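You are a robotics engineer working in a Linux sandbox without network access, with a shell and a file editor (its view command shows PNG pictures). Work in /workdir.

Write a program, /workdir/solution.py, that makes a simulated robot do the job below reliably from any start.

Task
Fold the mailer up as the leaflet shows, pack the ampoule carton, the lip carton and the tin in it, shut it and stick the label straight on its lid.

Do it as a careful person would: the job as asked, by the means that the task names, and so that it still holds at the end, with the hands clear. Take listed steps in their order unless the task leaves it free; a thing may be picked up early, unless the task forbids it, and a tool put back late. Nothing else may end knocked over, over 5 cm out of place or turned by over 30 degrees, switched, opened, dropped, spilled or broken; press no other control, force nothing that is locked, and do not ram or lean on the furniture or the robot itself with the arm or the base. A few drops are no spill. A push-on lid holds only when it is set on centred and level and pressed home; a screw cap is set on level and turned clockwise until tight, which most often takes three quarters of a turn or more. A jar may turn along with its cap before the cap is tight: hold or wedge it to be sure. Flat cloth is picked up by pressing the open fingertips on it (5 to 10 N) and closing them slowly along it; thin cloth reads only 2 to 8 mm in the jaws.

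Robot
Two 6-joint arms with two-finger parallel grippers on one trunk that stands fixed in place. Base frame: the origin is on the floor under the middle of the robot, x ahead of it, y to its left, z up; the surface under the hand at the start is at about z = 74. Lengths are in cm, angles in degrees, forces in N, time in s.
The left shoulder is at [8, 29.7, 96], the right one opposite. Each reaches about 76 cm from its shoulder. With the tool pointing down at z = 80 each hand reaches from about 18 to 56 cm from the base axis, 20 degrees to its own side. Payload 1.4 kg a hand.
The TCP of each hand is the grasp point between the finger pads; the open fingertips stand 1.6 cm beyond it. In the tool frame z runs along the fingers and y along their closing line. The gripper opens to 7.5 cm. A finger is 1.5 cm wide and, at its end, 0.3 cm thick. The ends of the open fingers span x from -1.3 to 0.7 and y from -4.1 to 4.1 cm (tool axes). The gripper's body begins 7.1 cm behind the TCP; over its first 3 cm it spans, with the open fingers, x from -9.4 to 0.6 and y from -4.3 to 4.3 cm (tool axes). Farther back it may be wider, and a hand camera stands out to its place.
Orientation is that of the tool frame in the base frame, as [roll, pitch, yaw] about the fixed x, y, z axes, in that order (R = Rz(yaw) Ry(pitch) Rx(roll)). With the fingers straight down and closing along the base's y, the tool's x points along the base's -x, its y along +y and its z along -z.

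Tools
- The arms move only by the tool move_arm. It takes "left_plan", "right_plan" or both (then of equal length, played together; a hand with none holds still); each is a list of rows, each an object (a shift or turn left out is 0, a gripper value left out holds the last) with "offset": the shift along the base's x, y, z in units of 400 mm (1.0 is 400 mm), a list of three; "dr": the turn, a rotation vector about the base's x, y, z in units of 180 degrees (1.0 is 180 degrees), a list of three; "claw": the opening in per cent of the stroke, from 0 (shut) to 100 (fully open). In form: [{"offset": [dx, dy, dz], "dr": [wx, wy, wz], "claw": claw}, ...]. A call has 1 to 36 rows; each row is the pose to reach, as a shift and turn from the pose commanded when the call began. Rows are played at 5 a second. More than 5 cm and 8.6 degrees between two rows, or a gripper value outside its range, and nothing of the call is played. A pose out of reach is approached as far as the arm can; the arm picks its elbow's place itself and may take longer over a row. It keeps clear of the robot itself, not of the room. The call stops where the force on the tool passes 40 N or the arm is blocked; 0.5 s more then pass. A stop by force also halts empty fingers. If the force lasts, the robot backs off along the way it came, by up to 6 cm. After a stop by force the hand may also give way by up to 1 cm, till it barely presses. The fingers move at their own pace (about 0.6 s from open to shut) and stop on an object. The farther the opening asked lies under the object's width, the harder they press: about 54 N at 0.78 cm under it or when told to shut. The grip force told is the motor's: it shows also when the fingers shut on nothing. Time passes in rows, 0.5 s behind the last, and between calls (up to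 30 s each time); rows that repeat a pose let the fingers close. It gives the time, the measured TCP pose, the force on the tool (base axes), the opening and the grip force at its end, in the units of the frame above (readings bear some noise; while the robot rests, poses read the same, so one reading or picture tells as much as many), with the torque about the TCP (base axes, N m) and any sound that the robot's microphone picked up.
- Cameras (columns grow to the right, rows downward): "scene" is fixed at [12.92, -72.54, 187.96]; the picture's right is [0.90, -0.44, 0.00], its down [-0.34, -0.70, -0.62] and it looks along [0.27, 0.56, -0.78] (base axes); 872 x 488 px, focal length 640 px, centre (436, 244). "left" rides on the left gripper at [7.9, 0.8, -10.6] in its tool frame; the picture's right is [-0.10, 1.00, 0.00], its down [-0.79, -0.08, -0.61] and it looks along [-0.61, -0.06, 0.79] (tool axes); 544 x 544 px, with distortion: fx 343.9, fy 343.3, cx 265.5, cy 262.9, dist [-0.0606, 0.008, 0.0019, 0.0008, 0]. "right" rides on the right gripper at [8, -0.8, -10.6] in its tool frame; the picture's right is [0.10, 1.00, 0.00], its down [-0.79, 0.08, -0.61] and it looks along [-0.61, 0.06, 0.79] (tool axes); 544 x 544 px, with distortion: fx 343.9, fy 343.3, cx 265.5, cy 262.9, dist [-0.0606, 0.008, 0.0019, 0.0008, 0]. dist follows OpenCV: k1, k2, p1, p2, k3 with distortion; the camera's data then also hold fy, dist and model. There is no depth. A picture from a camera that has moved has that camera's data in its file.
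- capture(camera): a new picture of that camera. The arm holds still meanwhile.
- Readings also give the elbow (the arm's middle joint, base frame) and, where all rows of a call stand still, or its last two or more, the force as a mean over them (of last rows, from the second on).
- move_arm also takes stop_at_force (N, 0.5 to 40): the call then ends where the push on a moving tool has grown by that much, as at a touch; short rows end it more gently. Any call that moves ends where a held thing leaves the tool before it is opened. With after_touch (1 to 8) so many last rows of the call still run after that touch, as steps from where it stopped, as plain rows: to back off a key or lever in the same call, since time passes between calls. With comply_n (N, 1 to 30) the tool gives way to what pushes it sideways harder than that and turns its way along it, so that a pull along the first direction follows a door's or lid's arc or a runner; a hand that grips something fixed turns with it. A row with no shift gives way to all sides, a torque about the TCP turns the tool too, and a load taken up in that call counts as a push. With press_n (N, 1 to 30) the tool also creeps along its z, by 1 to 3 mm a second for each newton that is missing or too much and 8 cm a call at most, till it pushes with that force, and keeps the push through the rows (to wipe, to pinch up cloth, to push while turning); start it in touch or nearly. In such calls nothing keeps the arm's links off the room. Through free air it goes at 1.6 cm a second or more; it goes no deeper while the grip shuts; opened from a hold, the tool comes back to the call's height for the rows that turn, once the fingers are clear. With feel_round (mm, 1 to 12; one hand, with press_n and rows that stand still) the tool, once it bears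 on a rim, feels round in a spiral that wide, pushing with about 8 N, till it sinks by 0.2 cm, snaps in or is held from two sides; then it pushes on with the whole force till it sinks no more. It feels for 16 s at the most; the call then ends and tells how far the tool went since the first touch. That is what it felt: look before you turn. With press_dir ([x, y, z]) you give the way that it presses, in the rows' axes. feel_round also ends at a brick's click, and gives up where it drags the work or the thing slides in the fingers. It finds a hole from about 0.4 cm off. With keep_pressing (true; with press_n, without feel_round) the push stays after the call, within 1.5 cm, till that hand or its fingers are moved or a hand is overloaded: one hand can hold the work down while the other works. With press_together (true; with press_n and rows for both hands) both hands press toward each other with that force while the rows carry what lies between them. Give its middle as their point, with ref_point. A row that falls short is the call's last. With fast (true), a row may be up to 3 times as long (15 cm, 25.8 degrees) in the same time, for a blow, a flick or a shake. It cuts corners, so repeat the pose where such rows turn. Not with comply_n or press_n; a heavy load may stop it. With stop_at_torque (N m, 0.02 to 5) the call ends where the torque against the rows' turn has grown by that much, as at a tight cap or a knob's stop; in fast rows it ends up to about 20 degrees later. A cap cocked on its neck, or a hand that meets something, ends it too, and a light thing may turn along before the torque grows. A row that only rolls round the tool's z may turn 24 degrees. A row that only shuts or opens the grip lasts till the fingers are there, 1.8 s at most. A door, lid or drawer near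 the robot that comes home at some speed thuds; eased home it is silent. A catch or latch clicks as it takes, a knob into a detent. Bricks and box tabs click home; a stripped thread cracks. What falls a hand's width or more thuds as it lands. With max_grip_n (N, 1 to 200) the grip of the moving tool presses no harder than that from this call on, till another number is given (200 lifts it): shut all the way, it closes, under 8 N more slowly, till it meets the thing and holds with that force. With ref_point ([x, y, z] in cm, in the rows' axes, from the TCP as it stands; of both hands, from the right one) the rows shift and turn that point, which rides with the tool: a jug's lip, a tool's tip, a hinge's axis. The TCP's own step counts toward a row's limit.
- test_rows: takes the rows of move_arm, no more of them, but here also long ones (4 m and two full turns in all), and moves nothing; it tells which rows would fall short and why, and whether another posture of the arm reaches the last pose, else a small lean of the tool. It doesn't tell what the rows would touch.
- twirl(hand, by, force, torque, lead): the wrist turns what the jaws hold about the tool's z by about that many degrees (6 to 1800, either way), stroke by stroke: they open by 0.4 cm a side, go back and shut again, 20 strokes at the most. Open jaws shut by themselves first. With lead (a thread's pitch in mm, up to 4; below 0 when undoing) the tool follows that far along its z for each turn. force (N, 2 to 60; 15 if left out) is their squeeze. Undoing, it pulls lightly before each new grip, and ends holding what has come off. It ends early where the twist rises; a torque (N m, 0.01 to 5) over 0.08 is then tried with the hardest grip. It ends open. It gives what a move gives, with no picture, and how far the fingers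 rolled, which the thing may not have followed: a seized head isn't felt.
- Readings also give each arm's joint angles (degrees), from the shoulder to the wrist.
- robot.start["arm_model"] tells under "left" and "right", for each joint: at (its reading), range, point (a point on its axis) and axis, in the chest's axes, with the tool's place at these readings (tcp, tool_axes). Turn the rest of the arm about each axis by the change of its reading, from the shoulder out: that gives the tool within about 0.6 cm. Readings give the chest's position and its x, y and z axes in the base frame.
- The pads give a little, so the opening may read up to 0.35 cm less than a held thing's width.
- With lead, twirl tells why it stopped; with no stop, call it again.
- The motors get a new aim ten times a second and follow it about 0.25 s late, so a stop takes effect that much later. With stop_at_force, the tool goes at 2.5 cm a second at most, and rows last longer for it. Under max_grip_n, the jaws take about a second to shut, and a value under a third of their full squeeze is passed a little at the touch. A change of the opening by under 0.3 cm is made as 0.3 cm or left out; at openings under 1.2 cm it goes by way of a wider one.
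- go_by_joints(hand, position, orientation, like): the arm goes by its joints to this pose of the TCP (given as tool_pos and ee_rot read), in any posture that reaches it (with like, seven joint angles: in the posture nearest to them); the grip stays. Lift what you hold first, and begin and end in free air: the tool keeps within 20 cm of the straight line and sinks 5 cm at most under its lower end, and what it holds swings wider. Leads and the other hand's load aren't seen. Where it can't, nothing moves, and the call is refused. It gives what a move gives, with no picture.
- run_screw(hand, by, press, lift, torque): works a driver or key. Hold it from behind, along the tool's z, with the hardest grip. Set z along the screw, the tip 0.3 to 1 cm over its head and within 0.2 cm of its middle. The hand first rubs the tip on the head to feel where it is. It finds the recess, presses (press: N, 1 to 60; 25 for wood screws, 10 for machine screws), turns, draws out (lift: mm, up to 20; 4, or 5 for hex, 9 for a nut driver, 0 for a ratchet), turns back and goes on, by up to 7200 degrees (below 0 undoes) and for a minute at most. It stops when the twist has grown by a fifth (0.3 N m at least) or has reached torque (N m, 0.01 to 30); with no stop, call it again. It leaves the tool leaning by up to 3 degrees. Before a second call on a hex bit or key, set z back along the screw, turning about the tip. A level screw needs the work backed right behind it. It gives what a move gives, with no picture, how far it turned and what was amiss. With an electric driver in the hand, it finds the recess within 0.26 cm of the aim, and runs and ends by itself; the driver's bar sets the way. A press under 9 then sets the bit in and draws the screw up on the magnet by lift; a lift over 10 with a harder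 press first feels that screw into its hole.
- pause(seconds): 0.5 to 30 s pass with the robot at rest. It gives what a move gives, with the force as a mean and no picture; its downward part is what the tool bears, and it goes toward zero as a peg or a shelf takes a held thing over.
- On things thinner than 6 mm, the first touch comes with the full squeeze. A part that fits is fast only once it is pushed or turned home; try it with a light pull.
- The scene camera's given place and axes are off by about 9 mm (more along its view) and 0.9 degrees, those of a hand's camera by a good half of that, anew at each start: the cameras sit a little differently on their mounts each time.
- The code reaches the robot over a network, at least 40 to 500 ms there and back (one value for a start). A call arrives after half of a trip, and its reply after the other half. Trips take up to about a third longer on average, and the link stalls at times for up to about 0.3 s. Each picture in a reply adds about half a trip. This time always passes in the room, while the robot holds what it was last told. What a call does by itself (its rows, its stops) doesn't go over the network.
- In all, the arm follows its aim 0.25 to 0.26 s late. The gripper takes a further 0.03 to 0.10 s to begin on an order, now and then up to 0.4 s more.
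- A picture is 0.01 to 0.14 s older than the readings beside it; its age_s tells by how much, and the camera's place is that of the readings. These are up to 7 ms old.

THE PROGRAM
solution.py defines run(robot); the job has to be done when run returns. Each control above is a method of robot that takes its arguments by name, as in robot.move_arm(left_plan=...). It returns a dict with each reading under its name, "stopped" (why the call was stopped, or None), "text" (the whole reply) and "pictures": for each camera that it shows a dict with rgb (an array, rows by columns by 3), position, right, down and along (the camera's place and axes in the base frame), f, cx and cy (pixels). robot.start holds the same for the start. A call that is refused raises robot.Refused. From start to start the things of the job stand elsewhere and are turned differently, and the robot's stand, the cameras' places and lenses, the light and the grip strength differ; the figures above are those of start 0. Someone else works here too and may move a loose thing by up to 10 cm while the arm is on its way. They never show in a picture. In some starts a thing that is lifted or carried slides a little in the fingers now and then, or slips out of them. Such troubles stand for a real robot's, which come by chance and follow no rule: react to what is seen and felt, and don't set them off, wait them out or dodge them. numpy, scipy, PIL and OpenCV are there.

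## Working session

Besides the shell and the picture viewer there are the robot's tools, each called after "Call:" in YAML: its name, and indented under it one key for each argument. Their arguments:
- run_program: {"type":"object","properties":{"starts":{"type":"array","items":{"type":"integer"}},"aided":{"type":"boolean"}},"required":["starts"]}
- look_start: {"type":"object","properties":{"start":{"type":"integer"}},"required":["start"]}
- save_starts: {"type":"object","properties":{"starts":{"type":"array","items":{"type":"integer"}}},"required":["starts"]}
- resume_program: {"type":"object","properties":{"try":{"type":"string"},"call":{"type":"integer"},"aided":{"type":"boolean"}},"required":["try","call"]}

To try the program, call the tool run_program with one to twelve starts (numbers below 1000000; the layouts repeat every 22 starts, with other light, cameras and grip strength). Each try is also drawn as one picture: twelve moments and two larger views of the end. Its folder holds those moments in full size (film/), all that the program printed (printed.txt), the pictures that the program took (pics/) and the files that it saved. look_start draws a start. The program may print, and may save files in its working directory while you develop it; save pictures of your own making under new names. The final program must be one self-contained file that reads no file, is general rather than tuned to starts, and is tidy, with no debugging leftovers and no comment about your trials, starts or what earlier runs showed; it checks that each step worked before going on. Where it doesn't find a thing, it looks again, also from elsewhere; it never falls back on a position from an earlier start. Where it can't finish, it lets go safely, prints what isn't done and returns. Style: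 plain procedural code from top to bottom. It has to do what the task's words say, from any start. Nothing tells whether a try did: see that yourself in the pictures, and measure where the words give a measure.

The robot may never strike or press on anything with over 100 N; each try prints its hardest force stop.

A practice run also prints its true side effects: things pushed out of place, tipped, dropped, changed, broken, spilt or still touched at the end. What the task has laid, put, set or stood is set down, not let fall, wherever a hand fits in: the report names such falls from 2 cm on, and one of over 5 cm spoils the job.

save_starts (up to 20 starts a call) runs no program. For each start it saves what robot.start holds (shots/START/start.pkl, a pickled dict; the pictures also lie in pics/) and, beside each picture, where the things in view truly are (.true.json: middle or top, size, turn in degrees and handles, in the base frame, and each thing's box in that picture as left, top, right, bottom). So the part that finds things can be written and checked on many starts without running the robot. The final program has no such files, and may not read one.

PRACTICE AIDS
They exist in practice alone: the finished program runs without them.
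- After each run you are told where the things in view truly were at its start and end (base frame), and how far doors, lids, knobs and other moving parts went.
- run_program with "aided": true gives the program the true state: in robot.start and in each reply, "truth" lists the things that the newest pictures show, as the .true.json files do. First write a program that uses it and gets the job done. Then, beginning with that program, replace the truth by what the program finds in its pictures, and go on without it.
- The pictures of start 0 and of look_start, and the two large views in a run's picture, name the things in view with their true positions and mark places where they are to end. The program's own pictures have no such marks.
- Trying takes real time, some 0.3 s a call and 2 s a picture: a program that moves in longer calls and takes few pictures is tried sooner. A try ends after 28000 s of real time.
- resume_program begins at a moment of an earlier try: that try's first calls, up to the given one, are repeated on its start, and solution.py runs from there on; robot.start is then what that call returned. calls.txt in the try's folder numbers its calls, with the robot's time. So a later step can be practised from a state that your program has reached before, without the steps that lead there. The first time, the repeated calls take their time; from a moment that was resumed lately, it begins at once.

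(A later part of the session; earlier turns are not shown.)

```bash
cd /workdir; cat src/10_arm.py
```

```text
"""Folds the mailer, packs the three goods in it, shuts it and sticks the label on its lid.

Lengths are in cm, angles in degrees and forces in N. Places on the mailer are given as
(u, v, z): u along the floor to the right, v toward the lid, z above the table. A hand's
strokes are written as for the right hand, and mirrored in u for the left.
"""
import re
from collections import namedtuple
from itertools import product
from types import SimpleNamespace

import cv2
import numpy as np
from scipy.optimize import least_squares
from scipy.spatial import cKDTree
from scipy.spatial.transform import Rotation

HANDS = ('left', 'right')
OTHER = {'left': 'right', 'right': 'left'}
OUTWARD = {'left': -1, 'right': 1}
TABLE = 74.0
X, Y, Z = np.eye(3)
S = SimpleNamespace()


class Failed(Exception):
    """A step that could not be done."""


# ---------------------------------------------------------------- geometry

def about(axis, degrees):
    return Rotation.from_rotvec(np.multiply.outer(degrees, axis), degrees=True).as_matrix()


def turn_between(a, b):
    """The rotation vector, in degrees, that takes orientation a to b."""
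    return Rotation.from_matrix(b @ np.swapaxes(a, -1, -2)).as_rotvec(degrees=True)


def turned(vector):
    return Rotation.from_rotvec(vector, degrees=True).as_matrix()


def cos_sin(degrees):
    return np.cos(np.radians(degrees)), np.sin(np.radians(degrees))


def wrap(degrees, period=360):
    return (degrees + period / 2) % period - period / 2


def length(vectors):
    return np.linalg.norm(vectors, axis=-1)


# ---------------------------------------------------------------- the arms

LIMITS = np.array([[-148, 173], [-88, 118], [22, 175], [-88, 88], [2, 178], [-118, 118]], float)
STIFFNESS = np.array([80, 80, 80, 10, 10, 10.0])
JOINT_FRICTION = np.array([0.3, 0.9, 0.55, 0.45, 0.4, 0.4])
TOOL_DOWN = np.diag([-1.0, 1.0, -1.0])
FINGERTIP = 1.6
WRIST_TO_TIP = np.array([4.4, 0, 16.63 + FINGERTIP])
FULL_GAP = 7.5
BEAM = (16.3, 88.7)


def row_of_balls(link, first, last, radius, count):
    return [(link, *centre, radius) for centre in np.linspace(first, last, count)]


# Link (upper arm, forearm, wrist, hand), centre in that link's frame and radius.
ARM_BALLS = np.array(
    row_of_balls(0, (0, 0, 13), (0, 0, 26.4), 4.2, 3)
    + row_of_balls(1, (0, 0, 0), (2.3, 0, 6), 5.5, 2)
    + row_of_balls(1, (4, 0, 7), (21, 0, 5), 3.2, 6)
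    + row_of_balls(1, (24.6, 0, 6), (24.6, 0, 6), 4.6, 1)
    + row_of_balls(2, (0.4, 0, 6), (4.5, 0, 2.6), 2.9, 3)
    + row_of_balls(2, (5, 0, 0), (7.2, 0, -1.2), 2.8, 2)
    + row_of_balls(2, (7.5, 0, 1), (7.5, 0, 2.4), 2.6, 2)
    + row_of_balls(3, (-4.4, 0, -19.6), (-4.4, 0, -13.6), 3.0, 3)
    + row_of_balls(3, (-8, -2.9, -10.2), (-0.8, -2.9, -10.2), 1.6, 4)
    + row_of_balls(3, (-8, 2.9, -10.2), (-0.8, 2.9, -10.2), 1.6, 4)
    + row_of_balls(3, (-8, 0, -10.2), (-0.8, 0, -10.2), 1.6, 2)
    + row_of_balls(3, (1, 0, -13.1), (6, 0, -13.1), 1.2, 3)
    + row_of_balls(3, (8.5, 0, -13), (8.5, 0, -13), 2.2, 1))
# A finger as balls: x and z from its tip, and radius.
FINGER_BALLS = np.array([(0, -0.5, 0.5), (-0.4, -2, 0.7), (0, -4, 0.7), (-2.3, -4, 0.7),
                         (-0.2, -6.6, 0.9), (-2.2, -6.6, 0.9), (-4.2, -6.6, 0.9)])

NO_LOAD = np.zeros((0, 4))
# An arm's error: the offsets of its six joints, and a shift and a turn of the fingertips in the base frame.
NO_ERROR = np.zeros(12)

# A waypoint: the middle between the fingertips, the tool's axes, the push and the opening.
Way = namedtuple('Way', 'p R push gap')


def shoulder(hand):
    return np.array([6, -30.0 * OUTWARD[hand], 96])


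def joints_for(hand, p, R):
    """Joint angles for stacks of fingertip poses; an elbow angle of zero marks those out of reach."""
    side = -OUTWARD[hand]
    wrist = p - R @ WRIST_TO_TIP - shoulder(hand)
    azimuth = np.degrees(np.arctan2(wrist[:, 1], wrist[:, 0]))
    pitch, roll, spin = Rotation.from_matrix(about(Z, -azimuth) @ R @ TOOL_DOWN).as_euler('YXZ', degrees=True).T
    out = length(wrist[:, :2]) - 2 + 7.4 * cos_sin(pitch)[1]
    up = wrist[:, 2] + 7.4 * cos_sin(pitch)[0]
    upper, fore = 26.4, np.hypot(24.5, 6)
    cosine = (out ** 2 + up ** 2 - upper ** 2 - fore ** 2) / (2 * upper * fore)
    bend = np.arccos(np.clip(cosine, -1, 1))
    second = np.degrees(np.arctan2(out, up) - np.arctan2(fore * np.sin(bend), upper + fore * np.cos(bend)))
    third = np.degrees(bend + np.arctan2(6, 24.5)) - 100 * np.maximum(cosine - 1, 0)
    return np.column_stack([-side * azimuth, second, third, pitch - second - third + 180, 90 + side * roll, side * spin])


def link_frames(hand, q, error):
    """Origins and axes of the upper arm, the forearm, the wrist and the fingertips."""
    side, q = -OUTWARD[hand], q + error[:6]
    swing = about(Z, -side * q[:, 0])
    upper = swing @ about(Y, q[:, 1])
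    fore = upper @ about(Y, q[:, 2] - 90)
    wrist = fore @ about(Y, q[:, 3] - 90)
    tool = wrist @ about(X, side * (q[:, 4] - 90)) @ about(Z, side * q[:, 5]) @ TOOL_DOWN
    root = shoulder(hand) + error[6:9] + swing @ [2, 0, 0]
    elbow = root + upper @ [0, 0, 26.4]
    joint = elbow + fore @ [24.5, 0, 6] + wrist @ [0, 0, -7.4]
    return np.stack([root, elbow, joint, joint + tool @ WRIST_TO_TIP], 1), np.stack([upper, fore, wrist, turned(error[9:]) @ tool], 1)


def tip_poses(hand, q, error=NO_ERROR):
    origins, axes = link_frames(hand, q, error)
    return origins[:, 3], axes[:, 3]


def joints_of(hand, ways, error=NO_ERROR):
    return joints_for(hand, np.array([w.p for w in ways]) - error[6:9], turned(-error[9:]) @ np.array([w.R for w in ways])) - error[:6]


def as_true(hand, way):
    """Where the fingertips truly are when they read like this."""
    p, R = tip_poses(hand, joints_of(hand, [way]), S.error[hand])
    return way._replace(p=p[0], R=R[0])


def as_read(hand, way):
    p, R = tip_poses(hand, joints_of(hand, [way], S.error[hand]))
    return way._replace(p=p[0], R=R[0])


def yielding(hand, q):
    """By how many degrees each joint gives way to one newton at the fingertips, along each axis."""
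    here = tip_poses(hand, q)[0]
    levers = np.stack([tip_poses(hand, q + nudge)[0] - here for nudge in 0.01 * np.eye(6)], 1) / np.radians(0.01) / 100
    return np.degrees(levers / STIFFNESS[:, None])


def loaded_joints(hand, ways):
    """The joint angles of the waypoints, and those to command so that the soft joints give their push."""
    q, push = joints_of(hand, ways, S.error[hand]), np.array([w.push for w in ways])
    return q, (q + np.einsum('njk,nk->nj', yielding(hand, q), push) if push.any() else q)


def limit_margin(q):
    return min((q - LIMITS[:, 0]).min(), (LIMITS[:, 1] - q).min())


def arm_balls(hand, q, gaps, error):
    """Centres (row, ball, xyz) and radii of the balls that fill the arm, then its fingers, then what they hold."""
    origins, axes = link_frames(hand, q, error)
    link = ARM_BALLS[:, 0].astype(int)
    centres = [origins[:, link] + np.einsum('nbij,bj->nbi', axes[:, link], ARM_BALLS[:, 1:4])]
    for side in (-1, 1):
        across = side * (np.asarray(gaps)[:, None] / 2 + 0.1 - 0.1 * FINGER_BALLS[:, 1])
        local = np.stack(np.broadcast_arrays(FINGER_BALLS[:, 0], across, FINGER_BALLS[:, 1]), -1)
        centres.append(origins[:, 3:] + np.einsum('nij,nbj->nbi', axes[:, 3], local))
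    load = S.load[hand]
    centres.append(origins[:, 3:] + np.einsum('nij,bj->nbi', axes[:, 3], load[:, :3]))
    return np.concatenate(centres, 1), np.r_[ARM_BALLS[:, 4], FINGER_BALLS[:, 2], FINGER_BALLS[:, 2], load[:, 3]]


def between(a, b, share):
    return Way(a.p + share * (b.p - a.p), turned(share * turn_between(a.R, b.R)) @ a.R,
               a.push + share * (b.push - a.push), a.gap + share * (b.gap - a.gap))


def steps_between(a, b, cm, degrees):
    return max(1, int(np.ceil(max(length(b.p - a.p) / cm, length(turn_between(a.R, b.R)) / degrees,
                                  length(b.push - a.push) / 8, abs(b.gap - a.gap) / (1.2 * cm)))))


def filled(plans, cm, degrees):
    """The hands' waypoints with steps between them, in equal number for each hand."""
    dense = {hand: [ways[0]] for hand, ways in plans.items()}
    for k in range(1, len(next(iter(plans.values())))):
        count = max(steps_between(ways[k - 1], ways[k], cm, degrees) for ways in plans.values())
        for hand, ways in plans.items():
            dense[hand] += [between(ways[k - 1], ways[k], (i + 1) / count) for i in range(count)]
    return dense


# ---------------------------------------------------------------- moving

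def reading(hand):
    """The fingertips' pose as the robot reads it."""
    R = Rotation.from_euler('xyz', S.reply[hand + '_ee_rot'], degrees=True).as_matrix()
    return Way(S.reply[hand + '_tool_pos'] + FINGERTIP * R[:, 2], R, np.zeros(3), S.reply[hand + '_finger_gap'])


def felt(hand):
    """The push of the fingertips, from how far the joints lag behind their command."""
    now, sent = joints_of(hand, [reading(hand), S.sent[hand]])
    return np.linalg.lstsq(yielding(hand, now[None])[0], sent - now - S.lead[hand] * JOINT_FRICTION)[0]


def start_from_reading(hand, gap):
    S.sent[hand] = reading(hand)._replace(gap=gap)
    S.aim[hand], S.lead[hand] = as_true(hand, S.sent[hand]), np.zeros(6)


def commands(hand, ways):
    """Poses to command for these waypoints, ahead of them by the load and by the joints' friction."""
    q = loaded_joints(hand, ways)[1]
    if limit_margin(q[1:]) < -3:
        raise Failed(f'the {hand} hand cannot reach a place')
    leads = [S.lead[hand]]
    for step in np.diff(q, axis=0):
        leads.append(np.clip(leads[-1] + step / 0.25, -1, 1))
    S.lead[hand] = leads[-1]
    q = np.clip(q + np.array(leads) * JOINT_FRICTION, LIMITS[:, 0] + 0.5, LIMITS[:, 1] - 0.5)
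    poses = [Way(p, R, np.zeros(3), w.gap) for p, R, w in zip(*tip_poses(hand, q), ways)]
    return [S.sent[hand]] + poses[1:]


def row_for(origin, way):
    shift = way.p - origin.p - FINGERTIP * (way.R[:, 2] - origin.R[:, 2])
    return {'offset': (shift / 40).tolist(), 'dr': (turn_between(origin.R, way.R) / 180).tolist(),
            'claw': float(np.clip(100 * way.gap / FULL_GAP, 0, 100))}


def out_of_reach():
    misses = re.findall(r'short by ([\d.]+) cm and ([\d.]+) degree', S.reply['text'])
    return any(float(cm) > 1.5 or float(degrees) > 8 for cm, degrees in misses)


def move(plans, cm=3.5, degrees=7, settle=1, carrying=False, **options):
    """Takes the hands through their waypoints together. Tells whether they went without a stop.

    Card that slides off a finger also stops a call; unless a thing is being carried, the hands then go on.
    """
    dense = filled({hand: [S.aim[hand], *ways] for hand, ways in plans.items()}, cm, degrees)
    rows = {hand: commands(hand, ways) for hand, ways in dense.items()}
    rows = {hand: ways + ways[-1:] * settle for hand, ways in rows.items()}
    for _ in range(20):
        rows = filled({hand: [S.sent[hand], *ways[1:]] for hand, ways in rows.items()}, 4.6, 8.3)
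        S.reply = S.robot.move_arm(**{hand + '_plan': [row_for(ways[0], w) for w in ways[1:37]]
                                      for hand, ways in rows.items()}, **options)
        stopped = S.reply['stopped'] or ''
        S.clicks += S.reply['text'].count('click')
        if stopped or out_of_reach():
            held, aims = dict(S.sent), dict(S.aim)
            for hand in HANDS if stopped else plans:
                start_from_reading(hand, S.sent[hand].gap)
            if carrying or 'left the tool' not in stopped:
                return False
            S.aim.update(aims)
            rows = {hand: ways[int(re.search(r'row (\d+)', stopped)[1]) - 1:] for hand, ways in rows.items()}
            rows = {hand: rows.get(hand, [held[hand]] * len(rows[next(iter(rows))])) for hand in HANDS}
            continue
        rows = {hand: ways[min(36, len(ways) - 1):] for hand, ways in rows.items()}
        S.sent.update({hand: ways[0] for hand, ways in rows.items()})
        if len(rows[next(iter(rows))]) == 1:
            S.aim.update({hand: ways[-1] for hand, ways in plans.items()})
            return True
    return False


def together(plans, cm=1.2, **options):
    if not move(plans, cm, **options):
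        raise Failed('a hand was stopped on its way')


def stroke(hand, ways, cm=1.2, **options):
    together({hand: ways}, cm, **options)


def grip(hand, gap, force=200, wait=0):
    stroke(hand, [S.aim[hand]._replace(gap=gap)], cm=FULL_GAP, settle=1 + round(5 * wait), max_grip_n=force)


def true_up(hand):
    """In free air a hand rests where it is sent. If it does not, a row was cut short, and the command is put right."""
    p, R = tip_poses(hand, joints_of(hand, [reading(hand)]) + S.lead[hand] * JOINT_FRICTION)
    if length(p[0] - S.sent[hand].p) > 0.6 or length(turn_between(R[0], S.sent[hand].R)) > 2.5:
        S.sent[hand] = S.sent[hand]._replace(p=p[0], R=R[0])
        stroke(hand, [S.aim[hand]])


def shifted(way, shift):
    return way._replace(p=way.p + shift, push=np.zeros(3))
```

```bash
cd /workdir; cat src/20_mailer.py
```

```text
# ---------------------------------------------------------------- the mailer

CARD = 0.3
FLOOR_U, FLOOR_V, WALL = 10.33, 5.65, 6.8
EAR_U, TOP_U, INNER_U, FLAP_U = 10.0, 17.12, 17.8, 24.32
LID_V, TUCK_V, WING_U = 12.45, 23.38, 9.25
EAR = np.array([(EAR_U, 6.03), (15.1, 6.03), (15.1, 10.75), (12.7, 12.1), (EAR_U, 12.2)])
WING = np.array([(WING_U, 12.72), (10.2, 12.85), (11.4, 13.35), (13.05, 14.7), (15.02, 17.3), (15.02, 20.7), (WING_U, 22.85)])
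NOTCH = np.array([(-1.15, 0), (-0.95, 0.55), (-0.55, 0.92), (0, 1.05), (0.55, 0.92), (0.95, 0.55), (1.15, 0)]) - (0, LID_V)
TAB = np.array([(FLAP_U, 1.85), (FLAP_U + 0.25, 2.2), (FLAP_U + 0.25, 3.65), (FLAP_U, 4.0)])

# A panel: the one it hangs on, a point of its hinge, the way it runs from there, and its flat outline.
Panel = namedtuple('Panel', 'parent hinge runs outline')


def rectangle(u0, u1, v0, v1):
    return np.array([(u0, v0), (u1, v0), (u1, v1), (u0, v1)])


def blank_panels():
    panels = {
        'floor': Panel(None, (0, 0), Y, rectangle(-FLOOR_U, FLOOR_U, -FLOOR_V, FLOOR_V)),
        'front wall': Panel('floor', (0, -FLOOR_V), -Y, np.vstack([rectangle(EAR_U, -EAR_U, -FLOOR_V, -LID_V)[[3, 0, 1, 2]], NOTCH])),
        'back wall': Panel('floor', (0, FLOOR_V), Y, rectangle(-EAR_U, EAR_U, FLOOR_V, LID_V)),
        'lid': Panel('back wall', (0, LID_V), Y, rectangle(-WING_U, WING_U, LID_V, TUCK_V)),
        'tuck flap': Panel('lid', (0, TUCK_V), Y, np.array([(-8.75, TUCK_V), (8.75, TUCK_V), (8.75, 27.5), (8.2, 28.9),
                                                           (6.8, 29.5), (-6.8, 29.5), (-8.2, 28.9), (-8.75, 27.5)]))}
    for side, s in OUTWARD.items():
        for name, parent, hinge, outline in (
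                ('front ear', 'front wall', EAR_U, EAR * (1, -1)),
                ('back ear', 'back wall', EAR_U, EAR),
                ('wing', 'lid', WING_U, WING),
                ('outer wall', 'floor', FLOOR_U, rectangle(FLOOR_U, TOP_U, -FLOOR_V, FLOOR_V)),
                ('wall top', side + ' outer wall', TOP_U, rectangle(TOP_U, INNER_U, -5.35, 5.35)),
                ('inner wall', side + ' wall top', INNER_U,
                 np.array([(INNER_U, -5.3), (FLAP_U, -5), *TAB[::-1] * (1, -1), *TAB, (FLAP_U, 5), (INNER_U, 5.3)]))):
            panels[f'{side} {name}'] = Panel(parent, (s * hinge, 0), s * X, outline * (s, 1))
    return panels


PANELS = blank_panels()
SLOTS = [rectangle(9.42, 9.88, 1.77, 4.12) * signs for signs in product((-1, 1), (-1, 1))]


def panel_frames(folds):
    """For each panel the turn and shift that take its flat outline to its place on the mailer."""
    frames = {None: (np.eye(3), CARD / 2 * Z)}
    for name, panel in PANELS.items():
        R, t = frames[panel.parent]
        fold, hinge = about(np.cross(panel.runs, Z), folds.get(name, 0.0)), np.array([*panel.hinge, 0])
        frames[name] = R @ fold, t + R @ (hinge - fold @ hinge)
    return frames


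def grid_in(outline, step):
    low, high = outline.min(0), outline.max(0)
    axes = [np.linspace(a, b, int(np.ceil((b - a) / step)) + 1) for a, b in zip(low, high)]
    contour = outline.astype(np.float32)
    return np.array([p for p in product(*axes) if cv2.pointPolygonTest(contour, p, True) > -0.2])


def along_outline(outline, step):
    return np.vstack([np.linspace(a, b, int(np.ceil(length(b - a) / step)), endpoint=False)
                      for a, b in zip(outline, np.roll(outline, -1, 0))])


PANEL_POINTS = {name: grid_in(panel.outline, 1.3) for name, panel in PANELS.items()}
BLANK_OUTLINE = np.pad(np.vstack([along_outline(panel.outline, 3) for panel in PANELS.values()]), ((0, 0), (0, 1)))


def placed(pose, points):
    """Points of a thing's own frame in the base frame, for its pose (x, y, yaw) on the table."""
    return np.asarray(points) @ about(Z, pose[2]).T + (pose[0], pose[1], TABLE)


def mailer_points(folds, without=()):
    frames = panel_frames(folds)
    return placed(S.mailer, np.vstack([points @ frames[name][0][:, :2].T + frames[name][1]
                                       for name, points in PANEL_POINTS.items() if name not in without]))


def edge_height(name):
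    R, t = panel_frames(S.folds)[name]
    return (PANEL_POINTS[name] @ R[:, :2].T + t)[:, 2].max()


def tool(lean=0, forward=0, yaw=0, spin=0):
    """Tool axes on the mailer. At zero the fingers point down and close along u, with the camera in front.

    The hand leans out to its own side and the fingers point forward; a spin of 90 puts the camera outside.
    """
    return about(Z, -yaw) @ about(Y, lean) @ about(X, forward) @ about(Z, spin + 90) @ TOOL_DOWN


def at(hand, place, R, gap=0.0, push=(0, 0, 0), finger=None, pose=None):
    """A waypoint on the mailer, mirrored for the left hand.

    With finger (a direction), it is the tip of the finger on that side that comes to the place.
    """
    place = np.array(place, float)
    if finger is not None:
        place -= np.sign(R[:, 1] @ finger) * gap / 2 * R[:, 1]
    pose = S.mailer if pose is None else pose
    to_base = about(Z, pose[2]) @ np.diag([OUTWARD[hand], 1, 1])
    return Way(placed(pose, np.zeros(3)) + to_base @ place, to_base @ R @ np.diag([1, OUTWARD[hand], 1]), to_base @ np.array(push, float), gap)


def dip(R):
    """How far the lowest corner of the shut fingers lies under the middle of their tips."""
    return 0.5 * abs(R[2, 0]) + 0.3 * abs(R[2, 1])


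def tip_on_mailer(hand):
    offset = as_true(hand, reading(hand)).p - placed(S.mailer, np.zeros(3))
    return offset @ about(Z, S.mailer[2]) * (OUTWARD[hand], 1, 1)


# ---------------------------------------------------------------- choosing postures and routes

CLUTTER_TOP, FEEDER_TOP = 1.5, 7.5
SIZES = {'feeder': (12, 11.8), 'label': (8, 11)}


def obstacles(without=(), sweeps=()):
    """Points of all that stands on the table, with the mailer also in the given further states of folding."""
    clouds = [mailer_points({**S.folds, **folds}, without) for folds in ({}, *sweeps)]
    for name, (width, depth) in SIZES.items():
        if name in S.places and name not in without:
            top = grid_in(rectangle(-width / 2, width / 2, -depth / 2, depth / 2), 1.5)
            clouds += [placed(S.places[name], np.c_[top, np.full(len(top), z)]) for z in np.arange(FEEDER_TOP + 0.3, 4, -1.5)]
    if 'clutter' not in without:
        clouds.append(S.clutter + CLUTTER_TOP * Z)
    points = np.vstack([*clouds, shoulder('left') - 50 * X])
    return cKDTree(points[points[:, 2] > TABLE + 0.9])


def swept(hand, ways):
    """The balls that the arm fills along these waypoints, as it stands and as it is commanded."""
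    dense = filled({hand: list(ways)}, 3, 10)[hand]
    q, commanded = loaded_joints(hand, dense)
    gaps, strain = [w.gap for w in dense], length((commanded - q)[:, 3:] * (1.4, 1, 0.5)).max()
    centres, radii = arm_balls(hand, q, gaps, S.error[hand])
    q, centres = np.vstack([q, commanded]), np.vstack([centres, arm_balls(hand, commanded, gaps, NO_ERROR)[0]])
    trees = {radius: cKDTree(centres[:, radii == radius].reshape(-1, 3)) for radius in np.unique(radii)}
    return SimpleNamespace(q=q, centres=centres, radii=radii, real=len(dense), strain=strain, trees=trees)


def room_for(arm, cloud, other):
    """For each step, the least room between an arm and the other arm, the robot's beam, the table and the things on it."""
    centres = arm.centres[:arm.real]
    rooms = [(cloud.query(centres, distance_upper_bound=9)[0] - arm.radii).min(1),
             (centres[..., 2] - TABLE - arm.radii)[:, :len(ARM_BALLS)].min(1)]
    ahead, above = arm.centres[:, 5:, 0] - BEAM[0], arm.centres[:, 5:, 2] - BEAM[1]
    rooms.append((np.hypot(np.maximum(ahead, 0), np.maximum(above, 0)) - arm.radii[5:]).min(1))
    for radius, tree in other.trees.items() if other else ():
        rooms.append((tree.query(arm.centres, distance_upper_bound=radius + 10)[0] - arm.radii).min(1) - radius - 1)
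    return np.concatenate(rooms).reshape(-1, arm.real).min(0)


def trouble(hand, ways, cloud, other):
    """A cost that grows as the waypoints near the joints' limits, a stretched arm, a strained wrist or a collision."""
    arm = swept(hand, ways)
    margin = limit_margin(arm.q)
    if margin < 1:
        return 1000 - margin
    room = room_for(arm, cloud, other).min()
    return (max(7 - margin, 0) + 0.1 * max(55 - arm.q[:, 2].min(), 0) + 0.3 * max(arm.strain - 9, 0) + 5 * max(arm.strain - 16, 0)
            + 4 * max(1.5 - room, 0) + 30 * max(0.3 - room, 0))


def standing(hand):
    return swept(hand, [S.aim[hand]])


def choose(hand, make, cloud, other, **choices):
    """The arguments for make whose waypoints are the least trouble. Of each choice the first is liked best."""
    ranked = sorted(product(*(enumerate(values) for values in choices.values())), key=lambda c: sum(k for k, _ in c))
    best, least = None, np.inf
    for combination in ranked:
        cost = 0.5 * sum(k for k, _ in combination)
        if cost >= least:
            break
        arguments = dict(zip(choices, (value for _, value in combination)))
        cost += trouble(hand, make(**arguments), cloud, other)
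        if cost < least:
            best, least = arguments, cost
    if least >= 1000:
        raise Failed(f'the {hand} hand finds no posture for its work')
    return best


def by_joints(hand, nodes):
    """Waypoints that lead from node to node evenly in all joints."""
    q = joints_of(hand, nodes, S.error[hand])
    ways = []
    for k, node in enumerate(nodes[1:]):
        if 0 in (k, len(nodes) - 2 - k) and length(node.p - nodes[k].p) == 0:
            continue
        count = steps_between(nodes[k], node, 3, 6)
        inner = tip_poses(hand, np.linspace(q[k], q[k + 1], count + 1), S.error[hand])
        gaps = np.linspace(nodes[k].gap, node.gap, count + 1)
        ways += [Way(p, R, np.zeros(3), gap) for p, R, gap in zip(*inner, gaps)][1:-1] + [node]
    return ways


def parked(hand, gap):
    return Way(np.array([31, -27.0 * OUTWARD[hand], TABLE + 20]), TOOL_DOWN, np.zeros(3), gap)


def travel(hand, goal, **options):
    """Goes through free air by the most direct route that keeps clear."""
    here = shifted(S.aim[hand], 0)
    cloud, other, out = obstacles(), standing(OTHER[hand]), -OUTWARD[hand] * Y
    detours = [0 * Z, 5 * Z, 5 * out + 2 * Z, 3 * Z - 6 * X, 11 * Z, 7 * out + 3 * Z - 8 * X, 9 * Z - 7 * X, 12 * out + 6 * Z - 4 * X]
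    best, least = None, np.inf
    for first, last in sorted(product(detours, detours), key=lambda pair: length(np.array(pair)).sum()):
        cost = 0.15 * (length(first) + length(last))
        if cost >= least:
            break
        ways = by_joints(hand, [here, shifted(here, first), shifted(goal, last), goal])
        arm = swept(hand, [here, *ways])
        if limit_margin(arm.q) > -2:
            room = room_for(arm, cloud, other)
            cost += (np.maximum(3 - room, 0) ** 2).sum() + 30 * max(0.5 - room.min(), 0) + max(3 - limit_margin(arm.q), 0)
            if cost < least:
                best, least = ways, cost
    if best is None:
        raise Failed(f'the {hand} hand finds no way to its work')
    stroke(hand, best, cm=4, degrees=8, **options)
    true_up(hand)


def park(hand):
    travel(hand, parked(hand, S.aim[hand].gap))


def arrive(goals):
    """Brings both hands to their goals, the one first that the other is less in the way of."""
    cloud = obstacles()
    costs = {hand: trouble(hand, [goal], cloud, standing(OTHER[hand])) for hand, goal in goals.items()}
    order = sorted(goals, key=costs.get)
    if costs[order[0]] > 6:
        park(order[1])
    for hand in order:
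        travel(hand, goals[hand])
```

```bash
cd /workdir; cat src/30_vision.py src/35_look.py
```

```text
# ---------------------------------------------------------------- pictures

# The table's colour, as the logarithms of red and of blue over green.
WOOD = np.array([0.15, -0.37])
FINGER_END = np.array([(-1.2, 0, -0.95), (-0.6, 0, 0), (0.5, 0, 0), (0.5, 0.3, 0), (0.5, 0.62, -1.3)])


def smoothed(image, sigma):
    return cv2.GaussianBlur(image, (0, 0), sigma)


def disc(radius):
    return cv2.getStructuringElement(cv2.MORPH_ELLIPSE, (2 * radius + 1,) * 2)


def view_of(hand, data):
    """A hand camera's picture without distortion, with its pixels sorted by colour."""
    given, wanted = (np.array([[data['f'], 0, data['cx']], [0, fy, data['cy']], [0, 0, 1]]) for fy in (data['fy'], data['f']))
    rgb = smoothed(cv2.undistort(data['rgb'], given, np.array(data['dist']), None, wanted).astype(np.float32), 1.2) + 2
    view = SimpleNamespace(hand=hand, rgb=rgb, bright=rgb.max(2), f=data['f'], centre=np.array([data['cx'], data['cy']]),
                           read={side: reading(side) for side in HANDS}, given=np.array(data['position']),
                           given_axes=Rotation.from_matrix(np.column_stack([data['right'], data['down'], data['along']])).as_matrix())
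    lit, chroma = view.bright > 35, np.log(rgb[..., ::2] / rgb[..., 1:2])
    wood = (view.bright > 55) & (length(chroma - WOOD) < 0.2)
    if wood.mean() > 0.1:
        S.cast[hand] = np.median(chroma[wood], 0) - WOOD
    warm, cool = (chroma - S.cast[hand]).transpose(2, 0, 1)
    view.colours = {'card': lit & (warm + cool > 0.15) & (warm > 0.17) & (warm < 0.85),
                    'wood': (view.bright > 45) & (warm + cool < -0.07) & (cool < -0.2) & (warm > 0.05),
                    'white': (view.bright > 90) & (abs(warm) < 0.17) & (abs(cool + 0.04) < 0.18),
                    'ampoule carton': lit & (cool - warm > 0.3) & (cool > 0.12),
                    'lip carton': lit & (warm > 0.65) & (cool > -0.15),
                    'tin': lit & (warm < -0.12) & (cool < -0.2)}
    place_camera(view)
    add_card_marks(view)
    return view


def place_camera(view):
    """Corrects the camera's given place by all that is known of the arm's error."""
    read = view.read[view.hand]
    view.tips = as_true(view.hand, read)
    turn = view.tips.R @ read.R.T
    view.eye = view.tips.p + turn @ (view.given - read.p) + view.tips.R @ S.mount[view.hand], turn @ view.given_axes


def eye_of(view, error):
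    """The camera's place and axes if the fingertips are shifted and turned by this much more."""
    turn = turned(error[3:6])
    return view.tips.p + error[:3] + turn @ (view.eye[0] - view.tips.p), turn @ view.eye[1]


def rays_of(view, eye, pixels):
    return np.c_[(pixels - view.centre) / view.f, np.ones(len(pixels))] @ eye[1].T


def projected(view, eye, points):
    """Pixels and depths."""
    local = (points - eye[0]) @ eye[1]
    return view.centre + view.f * local[:, :2] / np.maximum(local[:, 2:], 0.5), local[:, 2]


def on_level(view, pixels, height):
    rays = rays_of(view, view.eye, pixels)
    return view.eye[0] + rays * (TABLE + height - view.eye[0][2]) / np.minimum(rays[:, 2:], -0.02)


def in_sight(view, pixels):
    """Which of these pixels lie in the picture and surely do not show the robot."""
    rays = rays_of(view, view.eye, pixels)
    rays /= length(rays)[:, None]
    clear = ((pixels > 3) & (pixels < np.array(view.bright.shape[::-1]) - 4)).all(1)
    for hand, read in view.read.items():
        centres, radii = arm_balls(hand, joints_of(hand, [read]), [read.gap], S.error[hand])
        centres, radii = centres[0] - view.eye[0], radii + (0.55 if hand == view.hand else 1.2)
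        apart = length(centres) > radii + 0.3
        clear &= (rays @ centres[apart].T < np.sqrt(length(centres[apart]) ** 2 - radii[apart] ** 2)).all(1)
    return clear


def at_pixels(image, pixels):
    columns, rows = np.clip(np.round(pixels).astype(int), 0, np.array(image.shape[1::-1]) - 1).T
    return image[rows, columns]


def mount_error(view):
    """How far a hand's camera sits from its given place, in tool axes, from the outline of the open fingertips."""
    tips, eye = view.tips, view.eye
    points, normals = [], []
    for side in (-1, 1):
        corners = tips.p + (FINGER_END * (1, side, 1) + side * tips.gap / 2 * Y) @ tips.R.T
        pixels = projected(view, eye, corners)[0]
        for k in range(len(corners) - 1):
            normal = (pixels[k + 1] - pixels[k])[::-1] * (1, -1)
            points += [*np.linspace(corners[k], corners[k + 1], 8)[1:-1]]
            normals += [normal / length(normal) * np.sign(normal @ (pixels[k] - pixels.mean(0)))] * 6
    shade, best = np.log(view.bright), np.zeros(3)
    for step in (0.09, 0.02):
        shifts = best + step * np.array([*product(range(-14, 15), range(-14, 15), range(-16, 17, 2))]) @ eye[1].T
        pixels = projected(view, eye, (points - shifts[:, None]).reshape(-1, 3))[0].reshape(len(shifts), -1, 2)
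        outer, inner = (cv2.remap(shade, np.float32(pixels + side * np.array(normals)), None, cv2.INTER_LINEAR) for side in (2, -2))
        contrast = np.minimum((np.exp(outer - inner) - 1) / (np.exp(outer - inner) + 1), 0.9)
        best, found = shifts[contrast.mean(1).argmax()], contrast[contrast.mean(1).argmax()]
    return S.mount[view.hand] + best @ tips.R if np.percentile(found, 15) > 0.15 else None


def without_print(view):
    """The card in a picture, without the small patches of its colour that lie on white, as on the leaflet."""
    card = view.colours['card']
    count, labels = cv2.connectedComponents(card.astype(np.uint8))
    around = cv2.dilate(labels.astype(np.float32), disc(5)).astype(int)
    area, white, wood = (np.bincount(around[mask], minlength=count) for mask in (card, view.colours['white'], view.colours['wood']))
    return card & ((white <= wood) | (area > 0.3 * area.max()))[labels]


def add_card_marks(view):
    """Adds the card's edges (pixels and outward normals) and a grid of pixels that show card or bare table."""
    pink = smoothed(view.rgb @ np.float32([1, -2, 1]), 0.8)
    scale = 125 / np.maximum(cv2.dilate(pink, disc(4)), 14)
    slopes = [cv2.Sobel(pink, cv2.CV_32F, *order) * scale for order in ((1, 0), (0, 1))]
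    pixels = np.argwhere(cv2.Canny(*(slope.astype(np.int16) for slope in slopes), 60, 110, L2gradient=True))[::2, ::-1].astype(float)
    normals = -np.column_stack([at_pixels(slope, pixels) for slope in slopes])
    normals /= length(normals)[:, None]
    card = without_print(view)
    keep = at_pixels(card, pixels - 2 * normals) & at_pixels(card, pixels - 4 * normals) & in_sight(view, pixels)
    pixels, normals = pixels[keep], normals[keep]
    both = at_pixels(card, pixels + 3 * normals) & at_pixels(card, pixels + 6 * normals)
    view.edges, view.normals = np.vstack([pixels, pixels[both]]), np.vstack([normals, -normals[both]])
    grid = np.mgrid[4:card.shape[1]:8, 4:card.shape[0]:8].reshape(2, -1).T.astype(float)
    grid = grid[(at_pixels(card, grid) | at_pixels(view.colours['wood'], grid)) & in_sight(view, grid)]
    view.grid, view.on_card = grid, at_pixels(card, grid)


# ---------------------------------------------------------------- fitting the mailer to a picture

NAMES = list(PANELS)
CELL, CORNER = 0.05, np.array([-26, -14])


def flat_map():
    """The flat blank as a map that holds the number of the panel at each place, or -1."""
    image = np.full((900, 1040), -1, np.int16)
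    for number, outline in [*enumerate(panel.outline for panel in PANELS.values()), *((-1, slot) for slot in SLOTS)]:
        cv2.fillPoly(image, [np.round(8 * (outline - CORNER) / CELL).astype(np.int32)], number, shift=3)
    return image


FLAT_MAP = flat_map()


def panel_at(points):
    return at_pixels(FLAT_MAP, (points - CORNER) / CELL)


def rim_samples():
    """Points round the panels: panel, place, direction along the rim, and the panel beyond if it is a hinge."""
    rows = []
    for outline in [panel.outline for panel in PANELS.values()] + SLOTS:
        for a, b in zip(outline, np.roll(outline, -1, 0)):
            count = int(np.ceil(length(b - a) / 0.3))
            points = a + np.outer((np.arange(count) + 0.5) / count, b - a)
            for along in ((b - a) / length(b - a), (a - b) / length(b - a)):
                left = 0.09 * np.array([-along[1], along[0]])
                rows += [(inside, *p, *along, beyond) for p, inside, beyond in zip(points, panel_at(points + left), panel_at(points - left))
                         if inside >= 0 and inside != beyond]
    rows = np.unique(np.round(rows, 3), axis=0)
    return SimpleNamespace(panel=rows[:, 0].astype(int), place=rows[:, 1:3], along=rows[:, 3:5], beyond=rows[:, 5].astype(int))


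def hangs_on(name, root):
    return name == root or name is not None and hangs_on(PANELS[name].parent, root)


RIM = rim_samples()
CARRIED_BY = np.array([[hangs_on(name, root) for root in NAMES[1:]] for name in NAMES])
HINGES = np.array([[(*panel.hinge, 0), np.cross(panel.runs, Z)] for panel in PANELS.values()])


def posed(state, origin):
    """The panels' axes and origins, and the camera's place in each panel's frame. A state is the camera's error, the pose and the folds."""
    frames = panel_frames(dict(zip(NAMES[1:], state[9:])))
    axes = about(Z, state[8]) @ np.array([frames[name][0] for name in NAMES])
    origins = placed(state[6:9], [frames[name][1] for name in NAMES])
    return axes, origins, np.einsum('pij,pi->pj', axes, origin - origins)


def first_hit(axes, seen_from, rays):
    """After how many of its lengths each ray meets the card."""
    local = rays @ axes
    rise = np.where(abs(local[..., 2]) < 1e-6, 1e-6, local[..., 2])
    reach = (np.sign(seen_from[:, 2:]) * CARD / 2 - seen_from[:, 2:]) / rise
    met = panel_at((seen_from[:, None, :2] + reach[..., None] * local[..., :2]).reshape(-1, 2)).reshape(reach.shape)
    return np.where((met == np.arange(len(NAMES))[:, None]) & (reach > 0), reach, np.inf).min(0)


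def visible_rim(view, state):
    """The edges that the camera should see: pixels, outward normals, and how far they move outward with the state."""
    eye = eye_of(view, state)
    axes, origins, seen_from = posed(state, eye[0])
    face = np.sign(seen_from[:, 2])
    points = np.einsum('nij,nj->ni', axes[RIM.panel], np.c_[RIM.place, face[RIM.panel] * CARD / 2]) + origins[RIM.panel]
    pixels, depth = projected(view, eye, points)
    fold = state[8 + np.maximum(RIM.panel, RIM.beyond)]
    keep = (RIM.beyond < 0) | (abs(fold) > 25) & ((face[RIM.panel] * fold < 0) | (face[RIM.beyond] * fold < 0))
    keep &= (depth > 1.5) & (abs(pixels - view.centre) < 1.15 * view.centre).all(1)
    keep[keep] = first_hit(axes, seen_from, points[keep] - eye[0]) > 1 - 0.4 / depth[keep]
    points, pixels, depth, panel = points[keep], pixels[keep], depth[keep], RIM.panel[keep]
    outward = face[panel, None] * np.cross(np.einsum('nij,nj->ni', axes[panel, :, :2], RIM.along[keep]), eye[0] - points)
    normals = outward @ eye[1][:, :2]
    slope = outward * (view.f / depth / length(normals))[:, None]

    def turning(pivots):
        return np.radians(np.cross(points - pivots, slope))
    hinge_points, hinge_axes = np.einsum('pij,pkj->kpi', axes, HINGES)[:, 1:]
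    folding = np.einsum('pni,pi->np', turning((hinge_points + origins[1:])[:, None]), hinge_axes) * CARRIED_BY[panel]
    moves = np.c_[-slope, -turning(view.tips.p + state[:3]), slope[:, :2], turning(origins[0])[:, 2], folding]
    return pixels, normals / length(normals)[:, None], moves


def matched(view, state, scale):
    """For each edge in the picture: how far it lies outside its partner on the model, its weight, and the partner's moves."""
    pixels, normals, moves = visible_rim(view, state)
    if len(pixels) == 0 or len(view.edges) == 0:
        return np.zeros(0), np.zeros(0), np.zeros((0, len(state)))
    reach = 2.5 * scale + 6
    distance, partner = cKDTree(np.c_[pixels, reach * normals]).query(np.c_[view.edges, reach * view.normals])
    misses = ((view.edges - pixels[partner]) * normals[partner]).sum(1)
    return misses, 1 / (1 + (misses / scale) ** 2 + (distance / reach) ** 4) ** 2, moves[partner]


def stray_share(view, state):
    """The card that is seen outside the model and the table that is seen inside it, as a share of the card seen."""
    eye = eye_of(view, state)
    axes, _, seen_from = posed(state, eye[0])
    covered = np.isfinite(first_hit(axes, seen_from, rays_of(view, eye, view.grid)))
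    return (covered != view.on_card).sum() / max(view.on_card.sum(), 1)


def fitted(view, start, doubt, scales=(32, 32, 22, 16, 11, 8, 6, 4, 3, 2, 2)):
    """Moves the model's edges onto the picture's, from coarse to fine. Doubts are covariances."""
    state, held = start.copy(), np.linalg.inv(doubt)
    for scale in scales:
        misses, weights, moves = matched(view, state, scale)
        pull = moves.T * weights / (3 * scale) ** 2
        information = pull @ moves + held
        state += np.linalg.solve(information, pull @ misses + held @ (start - state))
    share, stray = weights.sum() / max(len(weights), 60), stray_share(view, state)
    return SimpleNamespace(state=state, doubt=np.linalg.inv(information), share=share, stray=stray, merit=share - stray)


# ---------------------------------------------------------------- following the mailer

# What is estimated together: the errors of both arms and the mailer's pose. S.doubt is its covariance.
PARTS = {'left': slice(0, 12), 'right': slice(12, 24), 'mailer': slice(24, 27)}
ARM_SPREAD = np.array([0.8, 0.8, 1.2, 3.5, 2, 3.5, 1.1, 0.8, 0.5, 0.6, 0.7, 0.4])
POSTURE_SPREAD = np.array([0.1, 0.1, 0.1, 0.22, 0.22, 0.22, 0, 0, 0])
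STILL, NUDGED, MOVED = (0.12, 0.12, 0.3), (1, 1, 4), (8, 8, 25)


def picture(hand):
    return view_of(hand, S.robot.capture(camera=hand)['pictures'][hand])


def bearing(view):
    """How the fingertips' error and the mailer's pose depend on what is estimated."""
    q = joints_of(view.hand, [view.read[view.hand]])
    p, R = tip_poses(view.hand, q + 0.01 * np.eye(6), S.error[view.hand])
    slopes = np.zeros((9, len(S.doubt)))
    slopes[:6, PARTS[view.hand]] = np.c_[np.c_[p - view.tips.p, turn_between(view.tips.R, R)].T / 0.01, np.eye(6)]
    slopes[6:, PARTS['mailer']] = np.eye(3)
    return slopes


def best_fit(view, poses, guesses, spread):
    """Fits the mailer from each of these poses, and then from each guess at a fold."""
    place_camera(view)
    fit = SimpleNamespace(view=view, slopes=bearing(view), all_doubt=S.doubt + np.diag(np.r_[np.zeros(24), spread] ** 2))
    fit.prior = fit.slopes @ fit.all_doubt @ fit.slopes.T + np.diag(POSTURE_SPREAD ** 2)
    doubt = np.diag(np.r_[np.zeros(9), [14 if name in guesses else 3 for name in NAMES[1:]]] ** 2)
    doubt[:9, :9] = fit.prior

    def tried(pose, folds, **options):
        result = fitted(view, np.r_[np.zeros(6), pose, [folds[name] for name in NAMES[1:]]], doubt, **options)
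        return result.merit, pose, folds, result
    folds = {**S.folds, **{name: angles[0] for name, angles in guesses.items()}}
    if len(poses) > 3:
        rough = sorted((tried(pose, folds, scales=(45, 32, 22, 14, 9)) for pose in poses), key=lambda t: -t[0])
        poses = [result.state[6:9] for *_, result in rough[:3]]
    best = max((tried(pose, folds) for pose in poses), key=lambda t: t[0])
    for name, angles in guesses.items():
        rival = max([best] + [tried(best[1], {**best[2], name: angle}) for angle in angles[1:]], key=lambda t: t[0])
        best = rival if rival[0] > best[0] + 0.012 else best
    vars(fit).update(vars(best[3]), pose=best[1], guessed=list(guesses))
    return fit


def learn(fit):
    """Takes a fit over into the estimates, if it explains its picture."""
    if fit.share < 0.3 or fit.stray > 0.2:
        return False
    gain = fit.all_doubt @ fit.slopes.T @ np.linalg.inv(fit.prior)
    change = gain @ (fit.state[:9] - np.r_[np.zeros(6), fit.pose])
    S.doubt = fit.all_doubt - gain @ (fit.prior - fit.doubt[:9, :9]) @ gain.T
    S.mailer = np.r_[fit.state[6:8], wrap(fit.state[8] + 90) - 90]
    for hand in HANDS:
        aim = as_read(hand, S.aim[hand])
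        S.error[hand] = S.error[hand] + change[PARTS[hand]]
        S.aim[hand] = as_true(hand, aim)
    for name, angle, variance in zip(NAMES[1:], fit.state[9:], np.diag(fit.doubt)[9:]):
        if name in fit.guessed or variance < 2:
            S.folds[name] = angle
    place_camera(fit.view)
    return True


def look(hand, guesses=None, spread=NUDGED):
    """Takes a picture and brings the mailer's pose and folds up to date.

    Guesses are angles that folds may have; the first holds unless the picture speaks for another.
    """
    view = picture(hand)
    if not learn(best_fit(view, [S.mailer], guesses or {}, spread)):
        raise Failed('the mailer is not as expected')
    return view


# ---------------------------------------------------------------- finding the other things

# Length, width and height, in the order of packing.
GOODS = {'ampoule carton': (11.5, 5.2, 1.6), 'lip carton': (8.5, 4.6, 1.6), 'tin': (5.6, 5.6, 1.7)}
TRAY_FLOOR = 0.4
LABEL_HALF = np.array([3.0, 4.0])


def block(long, wide, low, high):
    return np.array([*product((-long / 2, long / 2), (-wide / 2, wide / 2), (low, high))])


def outlines(view, mask, least=150):
    """For each patch of a mask, largest first: its pixels' middle and those points of its outline that are its own."""
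    mask = cv2.morphologyEx(mask.astype(np.uint8), cv2.MORPH_OPEN, disc(1))
    contours = cv2.findContours(cv2.morphologyEx(mask, cv2.MORPH_CLOSE, disc(4)), cv2.RETR_EXTERNAL, cv2.CHAIN_APPROX_NONE)[0]
    patches = [c[:, 0].astype(float) for c in sorted(contours, key=cv2.contourArea, reverse=True) if cv2.contourArea(c) > least]
    return [(points.mean(0), points[in_sight(view, points)]) for points in patches]


def outside_by(view, corners, pixels):
    """How many pixels each of these lies outside the outline of a convex body."""
    shown = projected(view, view.eye, corners)[0]
    hull = shown[cv2.convexHull(np.float32(shown), returnPoints=False)[:, 0]]
    normals = (np.roll(hull, -1, 0) - hull)[:, ::-1] * (1, -1)
    normals /= np.maximum(length(normals), 1e-9)[:, None]
    return (pixels @ normals.T - (hull * normals).sum(1)).max(1) + 0.5


def fitted_body(view, corners, middle, pixels):
    """The pose on the table of a convex body with this outline, and the share of a whole outline that bears it out."""
    place = on_level(view, middle[None], corners[:, 2].max())[0]

    def misses(pose):
        return outside_by(view, placed(pose, corners), pixels)
    fits = [least_squares(misses, (*place[:2], yaw), x_scale=(1, 1, 10), loss='soft_l1', max_nfev=20) for yaw in (0, 45, 90, 135)]
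    pose = least_squares(misses, min(fits, key=lambda fit: fit.cost).x, x_scale=(1, 1, 10), loss='cauchy', max_nfev=20).x
    whole = cv2.arcLength(cv2.convexHull(np.float32(projected(view, view.eye, placed(pose, corners))[0])), True)
    return pose, ((abs(misses(pose)) < 2.2).sum() - (misses(pose) > 5).sum()) / (0.9 * whole)


def find_label(views):
    """The label is a white rectangle at the feeder's height, with the dark feeder behind it."""
    found = [(0.45, None)]
    for view in views:
        for middle, pixels in outlines(view, view.colours['white'], 600)[:8]:
            if len(pixels) > 60:
                pose, share = fitted_body(view, block(*2 * LABEL_HALF, FEEDER_TOP - 0.01, FEEDER_TOP), middle, pixels)
                for pose in (pose, pose + (0, 0, 180)):
                    behind = projected(view, view.eye, placed(pose, [(u, 7.5, FEEDER_TOP) for u in (-4, -2, 0, 2, 4)]))[0]
                    if np.median(at_pixels(view.bright, behind)) < 0.5 * np.median(view.bright[view.colours['white']]):
                        found.append((share, pose))
    pose = max(found, key=lambda pair: pair[0])[1]
    if pose is not None:
        S.places.update(label=pose, feeder=np.r_[placed(pose, (0, 4.3, 0))[:2], pose[2]])
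    return pose is not None


def body_of(name, level):
    long, wide, high = GOODS[name]
    if long > wide:
        return block(long, wide, level, level + high)
    return np.array([(*np.multiply(cos_sin(angle), wide / 2), z) for angle in range(0, 360, 15) for z in (level, level + high)])


def find_good(views, name, level=TRAY_FLOOR):
    """The pose of one of the goods, told by its colour, or None."""
    found = [fitted_body(view, body_of(name, level), middle, pixels)
             for view in views for middle, pixels in outlines(view, view.colours[name])[:2] if len(pixels) > 30]
    return max([(None, 0.4), *found], key=lambda pair: pair[1])[0]


# ---------------------------------------------------------------- looking over the table

# The table as a grid of square centimetres.
TABLE_CELLS = np.stack(np.meshgrid(np.arange(10, 100), np.arange(-70, 70), [TABLE]), -1)[:, :, 0]
# Where the hands look from: place of the right hand, and its lean, forward tilt, yaw and spin.
LOOKOUTS = [((33, -33, 26), (0, 6, 0, 0)), ((32, -15, 26), (15, 5, 10, 0)), ((36, -15, 22), (15, 0, 0, 90))]
FURTHER_LOOKOUTS = [((36, -46, 26), (0, 12, 0, 0)), ((36, -22, 30), (-15, 22, 0, 0))]


def map_table(views):
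    """Finds the table's front edge, the places where something stands on it, and the room round them."""
    cells = TABLE_CELLS.reshape(-1, 3)
    free, taken = np.zeros((2, len(cells)))
    for view in views:
        pixels, depth = projected(view, view.eye, cells)
        seen = in_sight(view, pixels) & (depth > 5)
        axes, _, seen_from = posed(np.r_[np.zeros(6), S.mailer, [S.folds[name] for name in NAMES[1:]]], view.eye[0])
        hidden = np.isfinite(first_hit(axes, seen_from, cells - view.eye[0]))
        wood = at_pixels(view.colours['wood'], pixels)
        free += seen & wood
        taken += seen & ~wood & ~hidden
    free, taken = (image.reshape(TABLE_CELLS.shape[:2]) for image in (free, taken))
    ahead = TABLE_CELLS[0, :, 0]
    bare = (free > 0.3 * taken)[25:-25].sum(0) > 0.5 * (free + taken > 0)[25:-25].sum(0)
    S.edge = ahead[bare.argmax()]
    clutter = cv2.morphologyEx(np.uint8((taken > 4 * free) & (ahead > S.edge + 1)), cv2.MORPH_OPEN, np.ones((3, 3), np.uint8))
    S.clutter = TABLE_CELLS[clutter > 0]
    S.room = cv2.distanceTransform(1 - clutter, cv2.DIST_L2, 5) - cv2.distanceTransform(clutter, cv2.DIST_L2, 5) - 0.5 + clutter


def room_at(points):
    return at_pixels(S.room, points[:, :2] - TABLE_CELLS[0, 0, :2])


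def search_poses(view):
    """Poses round the middle of the card in a picture, in all turns."""
    height = mailer_points(S.folds)[:, 2].mean() - TABLE
    points = on_level(view, view.grid[view.on_card], height)
    middle = np.average(points, 0, length(points - view.eye[0]) ** 3)
    own = (mailer_points(S.folds).mean(0) - placed(S.mailer, np.zeros(3))) @ about(Z, S.mailer[2])
    return [np.r_[(middle - about(Z, yaw) @ own)[:2], yaw] for yaw in range(0, 360, 15)]


def look_from(lookouts):
    views = []
    for (x, y, z), posture in lookouts:
        arrive({hand: at(hand, (-y, x, z), tool(*posture), FULL_GAP, pose=(0, 0, -90)) for hand in HANDS})
        views += [picture(hand) for hand in HANDS]
    return views


def find_mailer(views, unsure=()):
    """Searches these views for the mailer, and for the angles of the folds that are unsure. Tells whether it was found."""
    found = False
    for view in sorted(views, key=lambda view: -len(view.edges)):
        place_camera(view)
        if len(view.edges) > 150:
            guesses = {name: (S.folds[name], *range(-30 if 'ear' in name else 0, 121, 30)) for name in unsure}
            fit = best_fit(view, [S.mailer], guesses, STILL if found else MOVED)
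            if not found and fit.merit < 0.55:
                fit = max(fit, best_fit(view, search_poses(view), guesses, MOVED), key=lambda fit: fit.merit)
            found |= learn(fit)
    return found


def survey(unsure=()):
    """Looks over the table from several places. This also tells how far the hands and their cameras are off."""
    views = []
    for lookouts in (LOOKOUTS, FURTHER_LOOKOUTS):
        views += look_from(lookouts)
        for hand in HANDS:
            errors = [error for error in (mount_error(view) for view in views if view.hand == hand) if error is not None]
            S.mount[hand] = np.median(errors, 0) if errors else S.mount[hand]
        found = find_mailer(views, unsure)
        for view in views:
            place_camera(view)
        if found and (not S.label_there or find_label([view for view in views if view.hand == 'right'])):
            map_table(views)
            return views
    raise Failed('the label is not to be seen' if found else 'the mailer is not to be seen')
```

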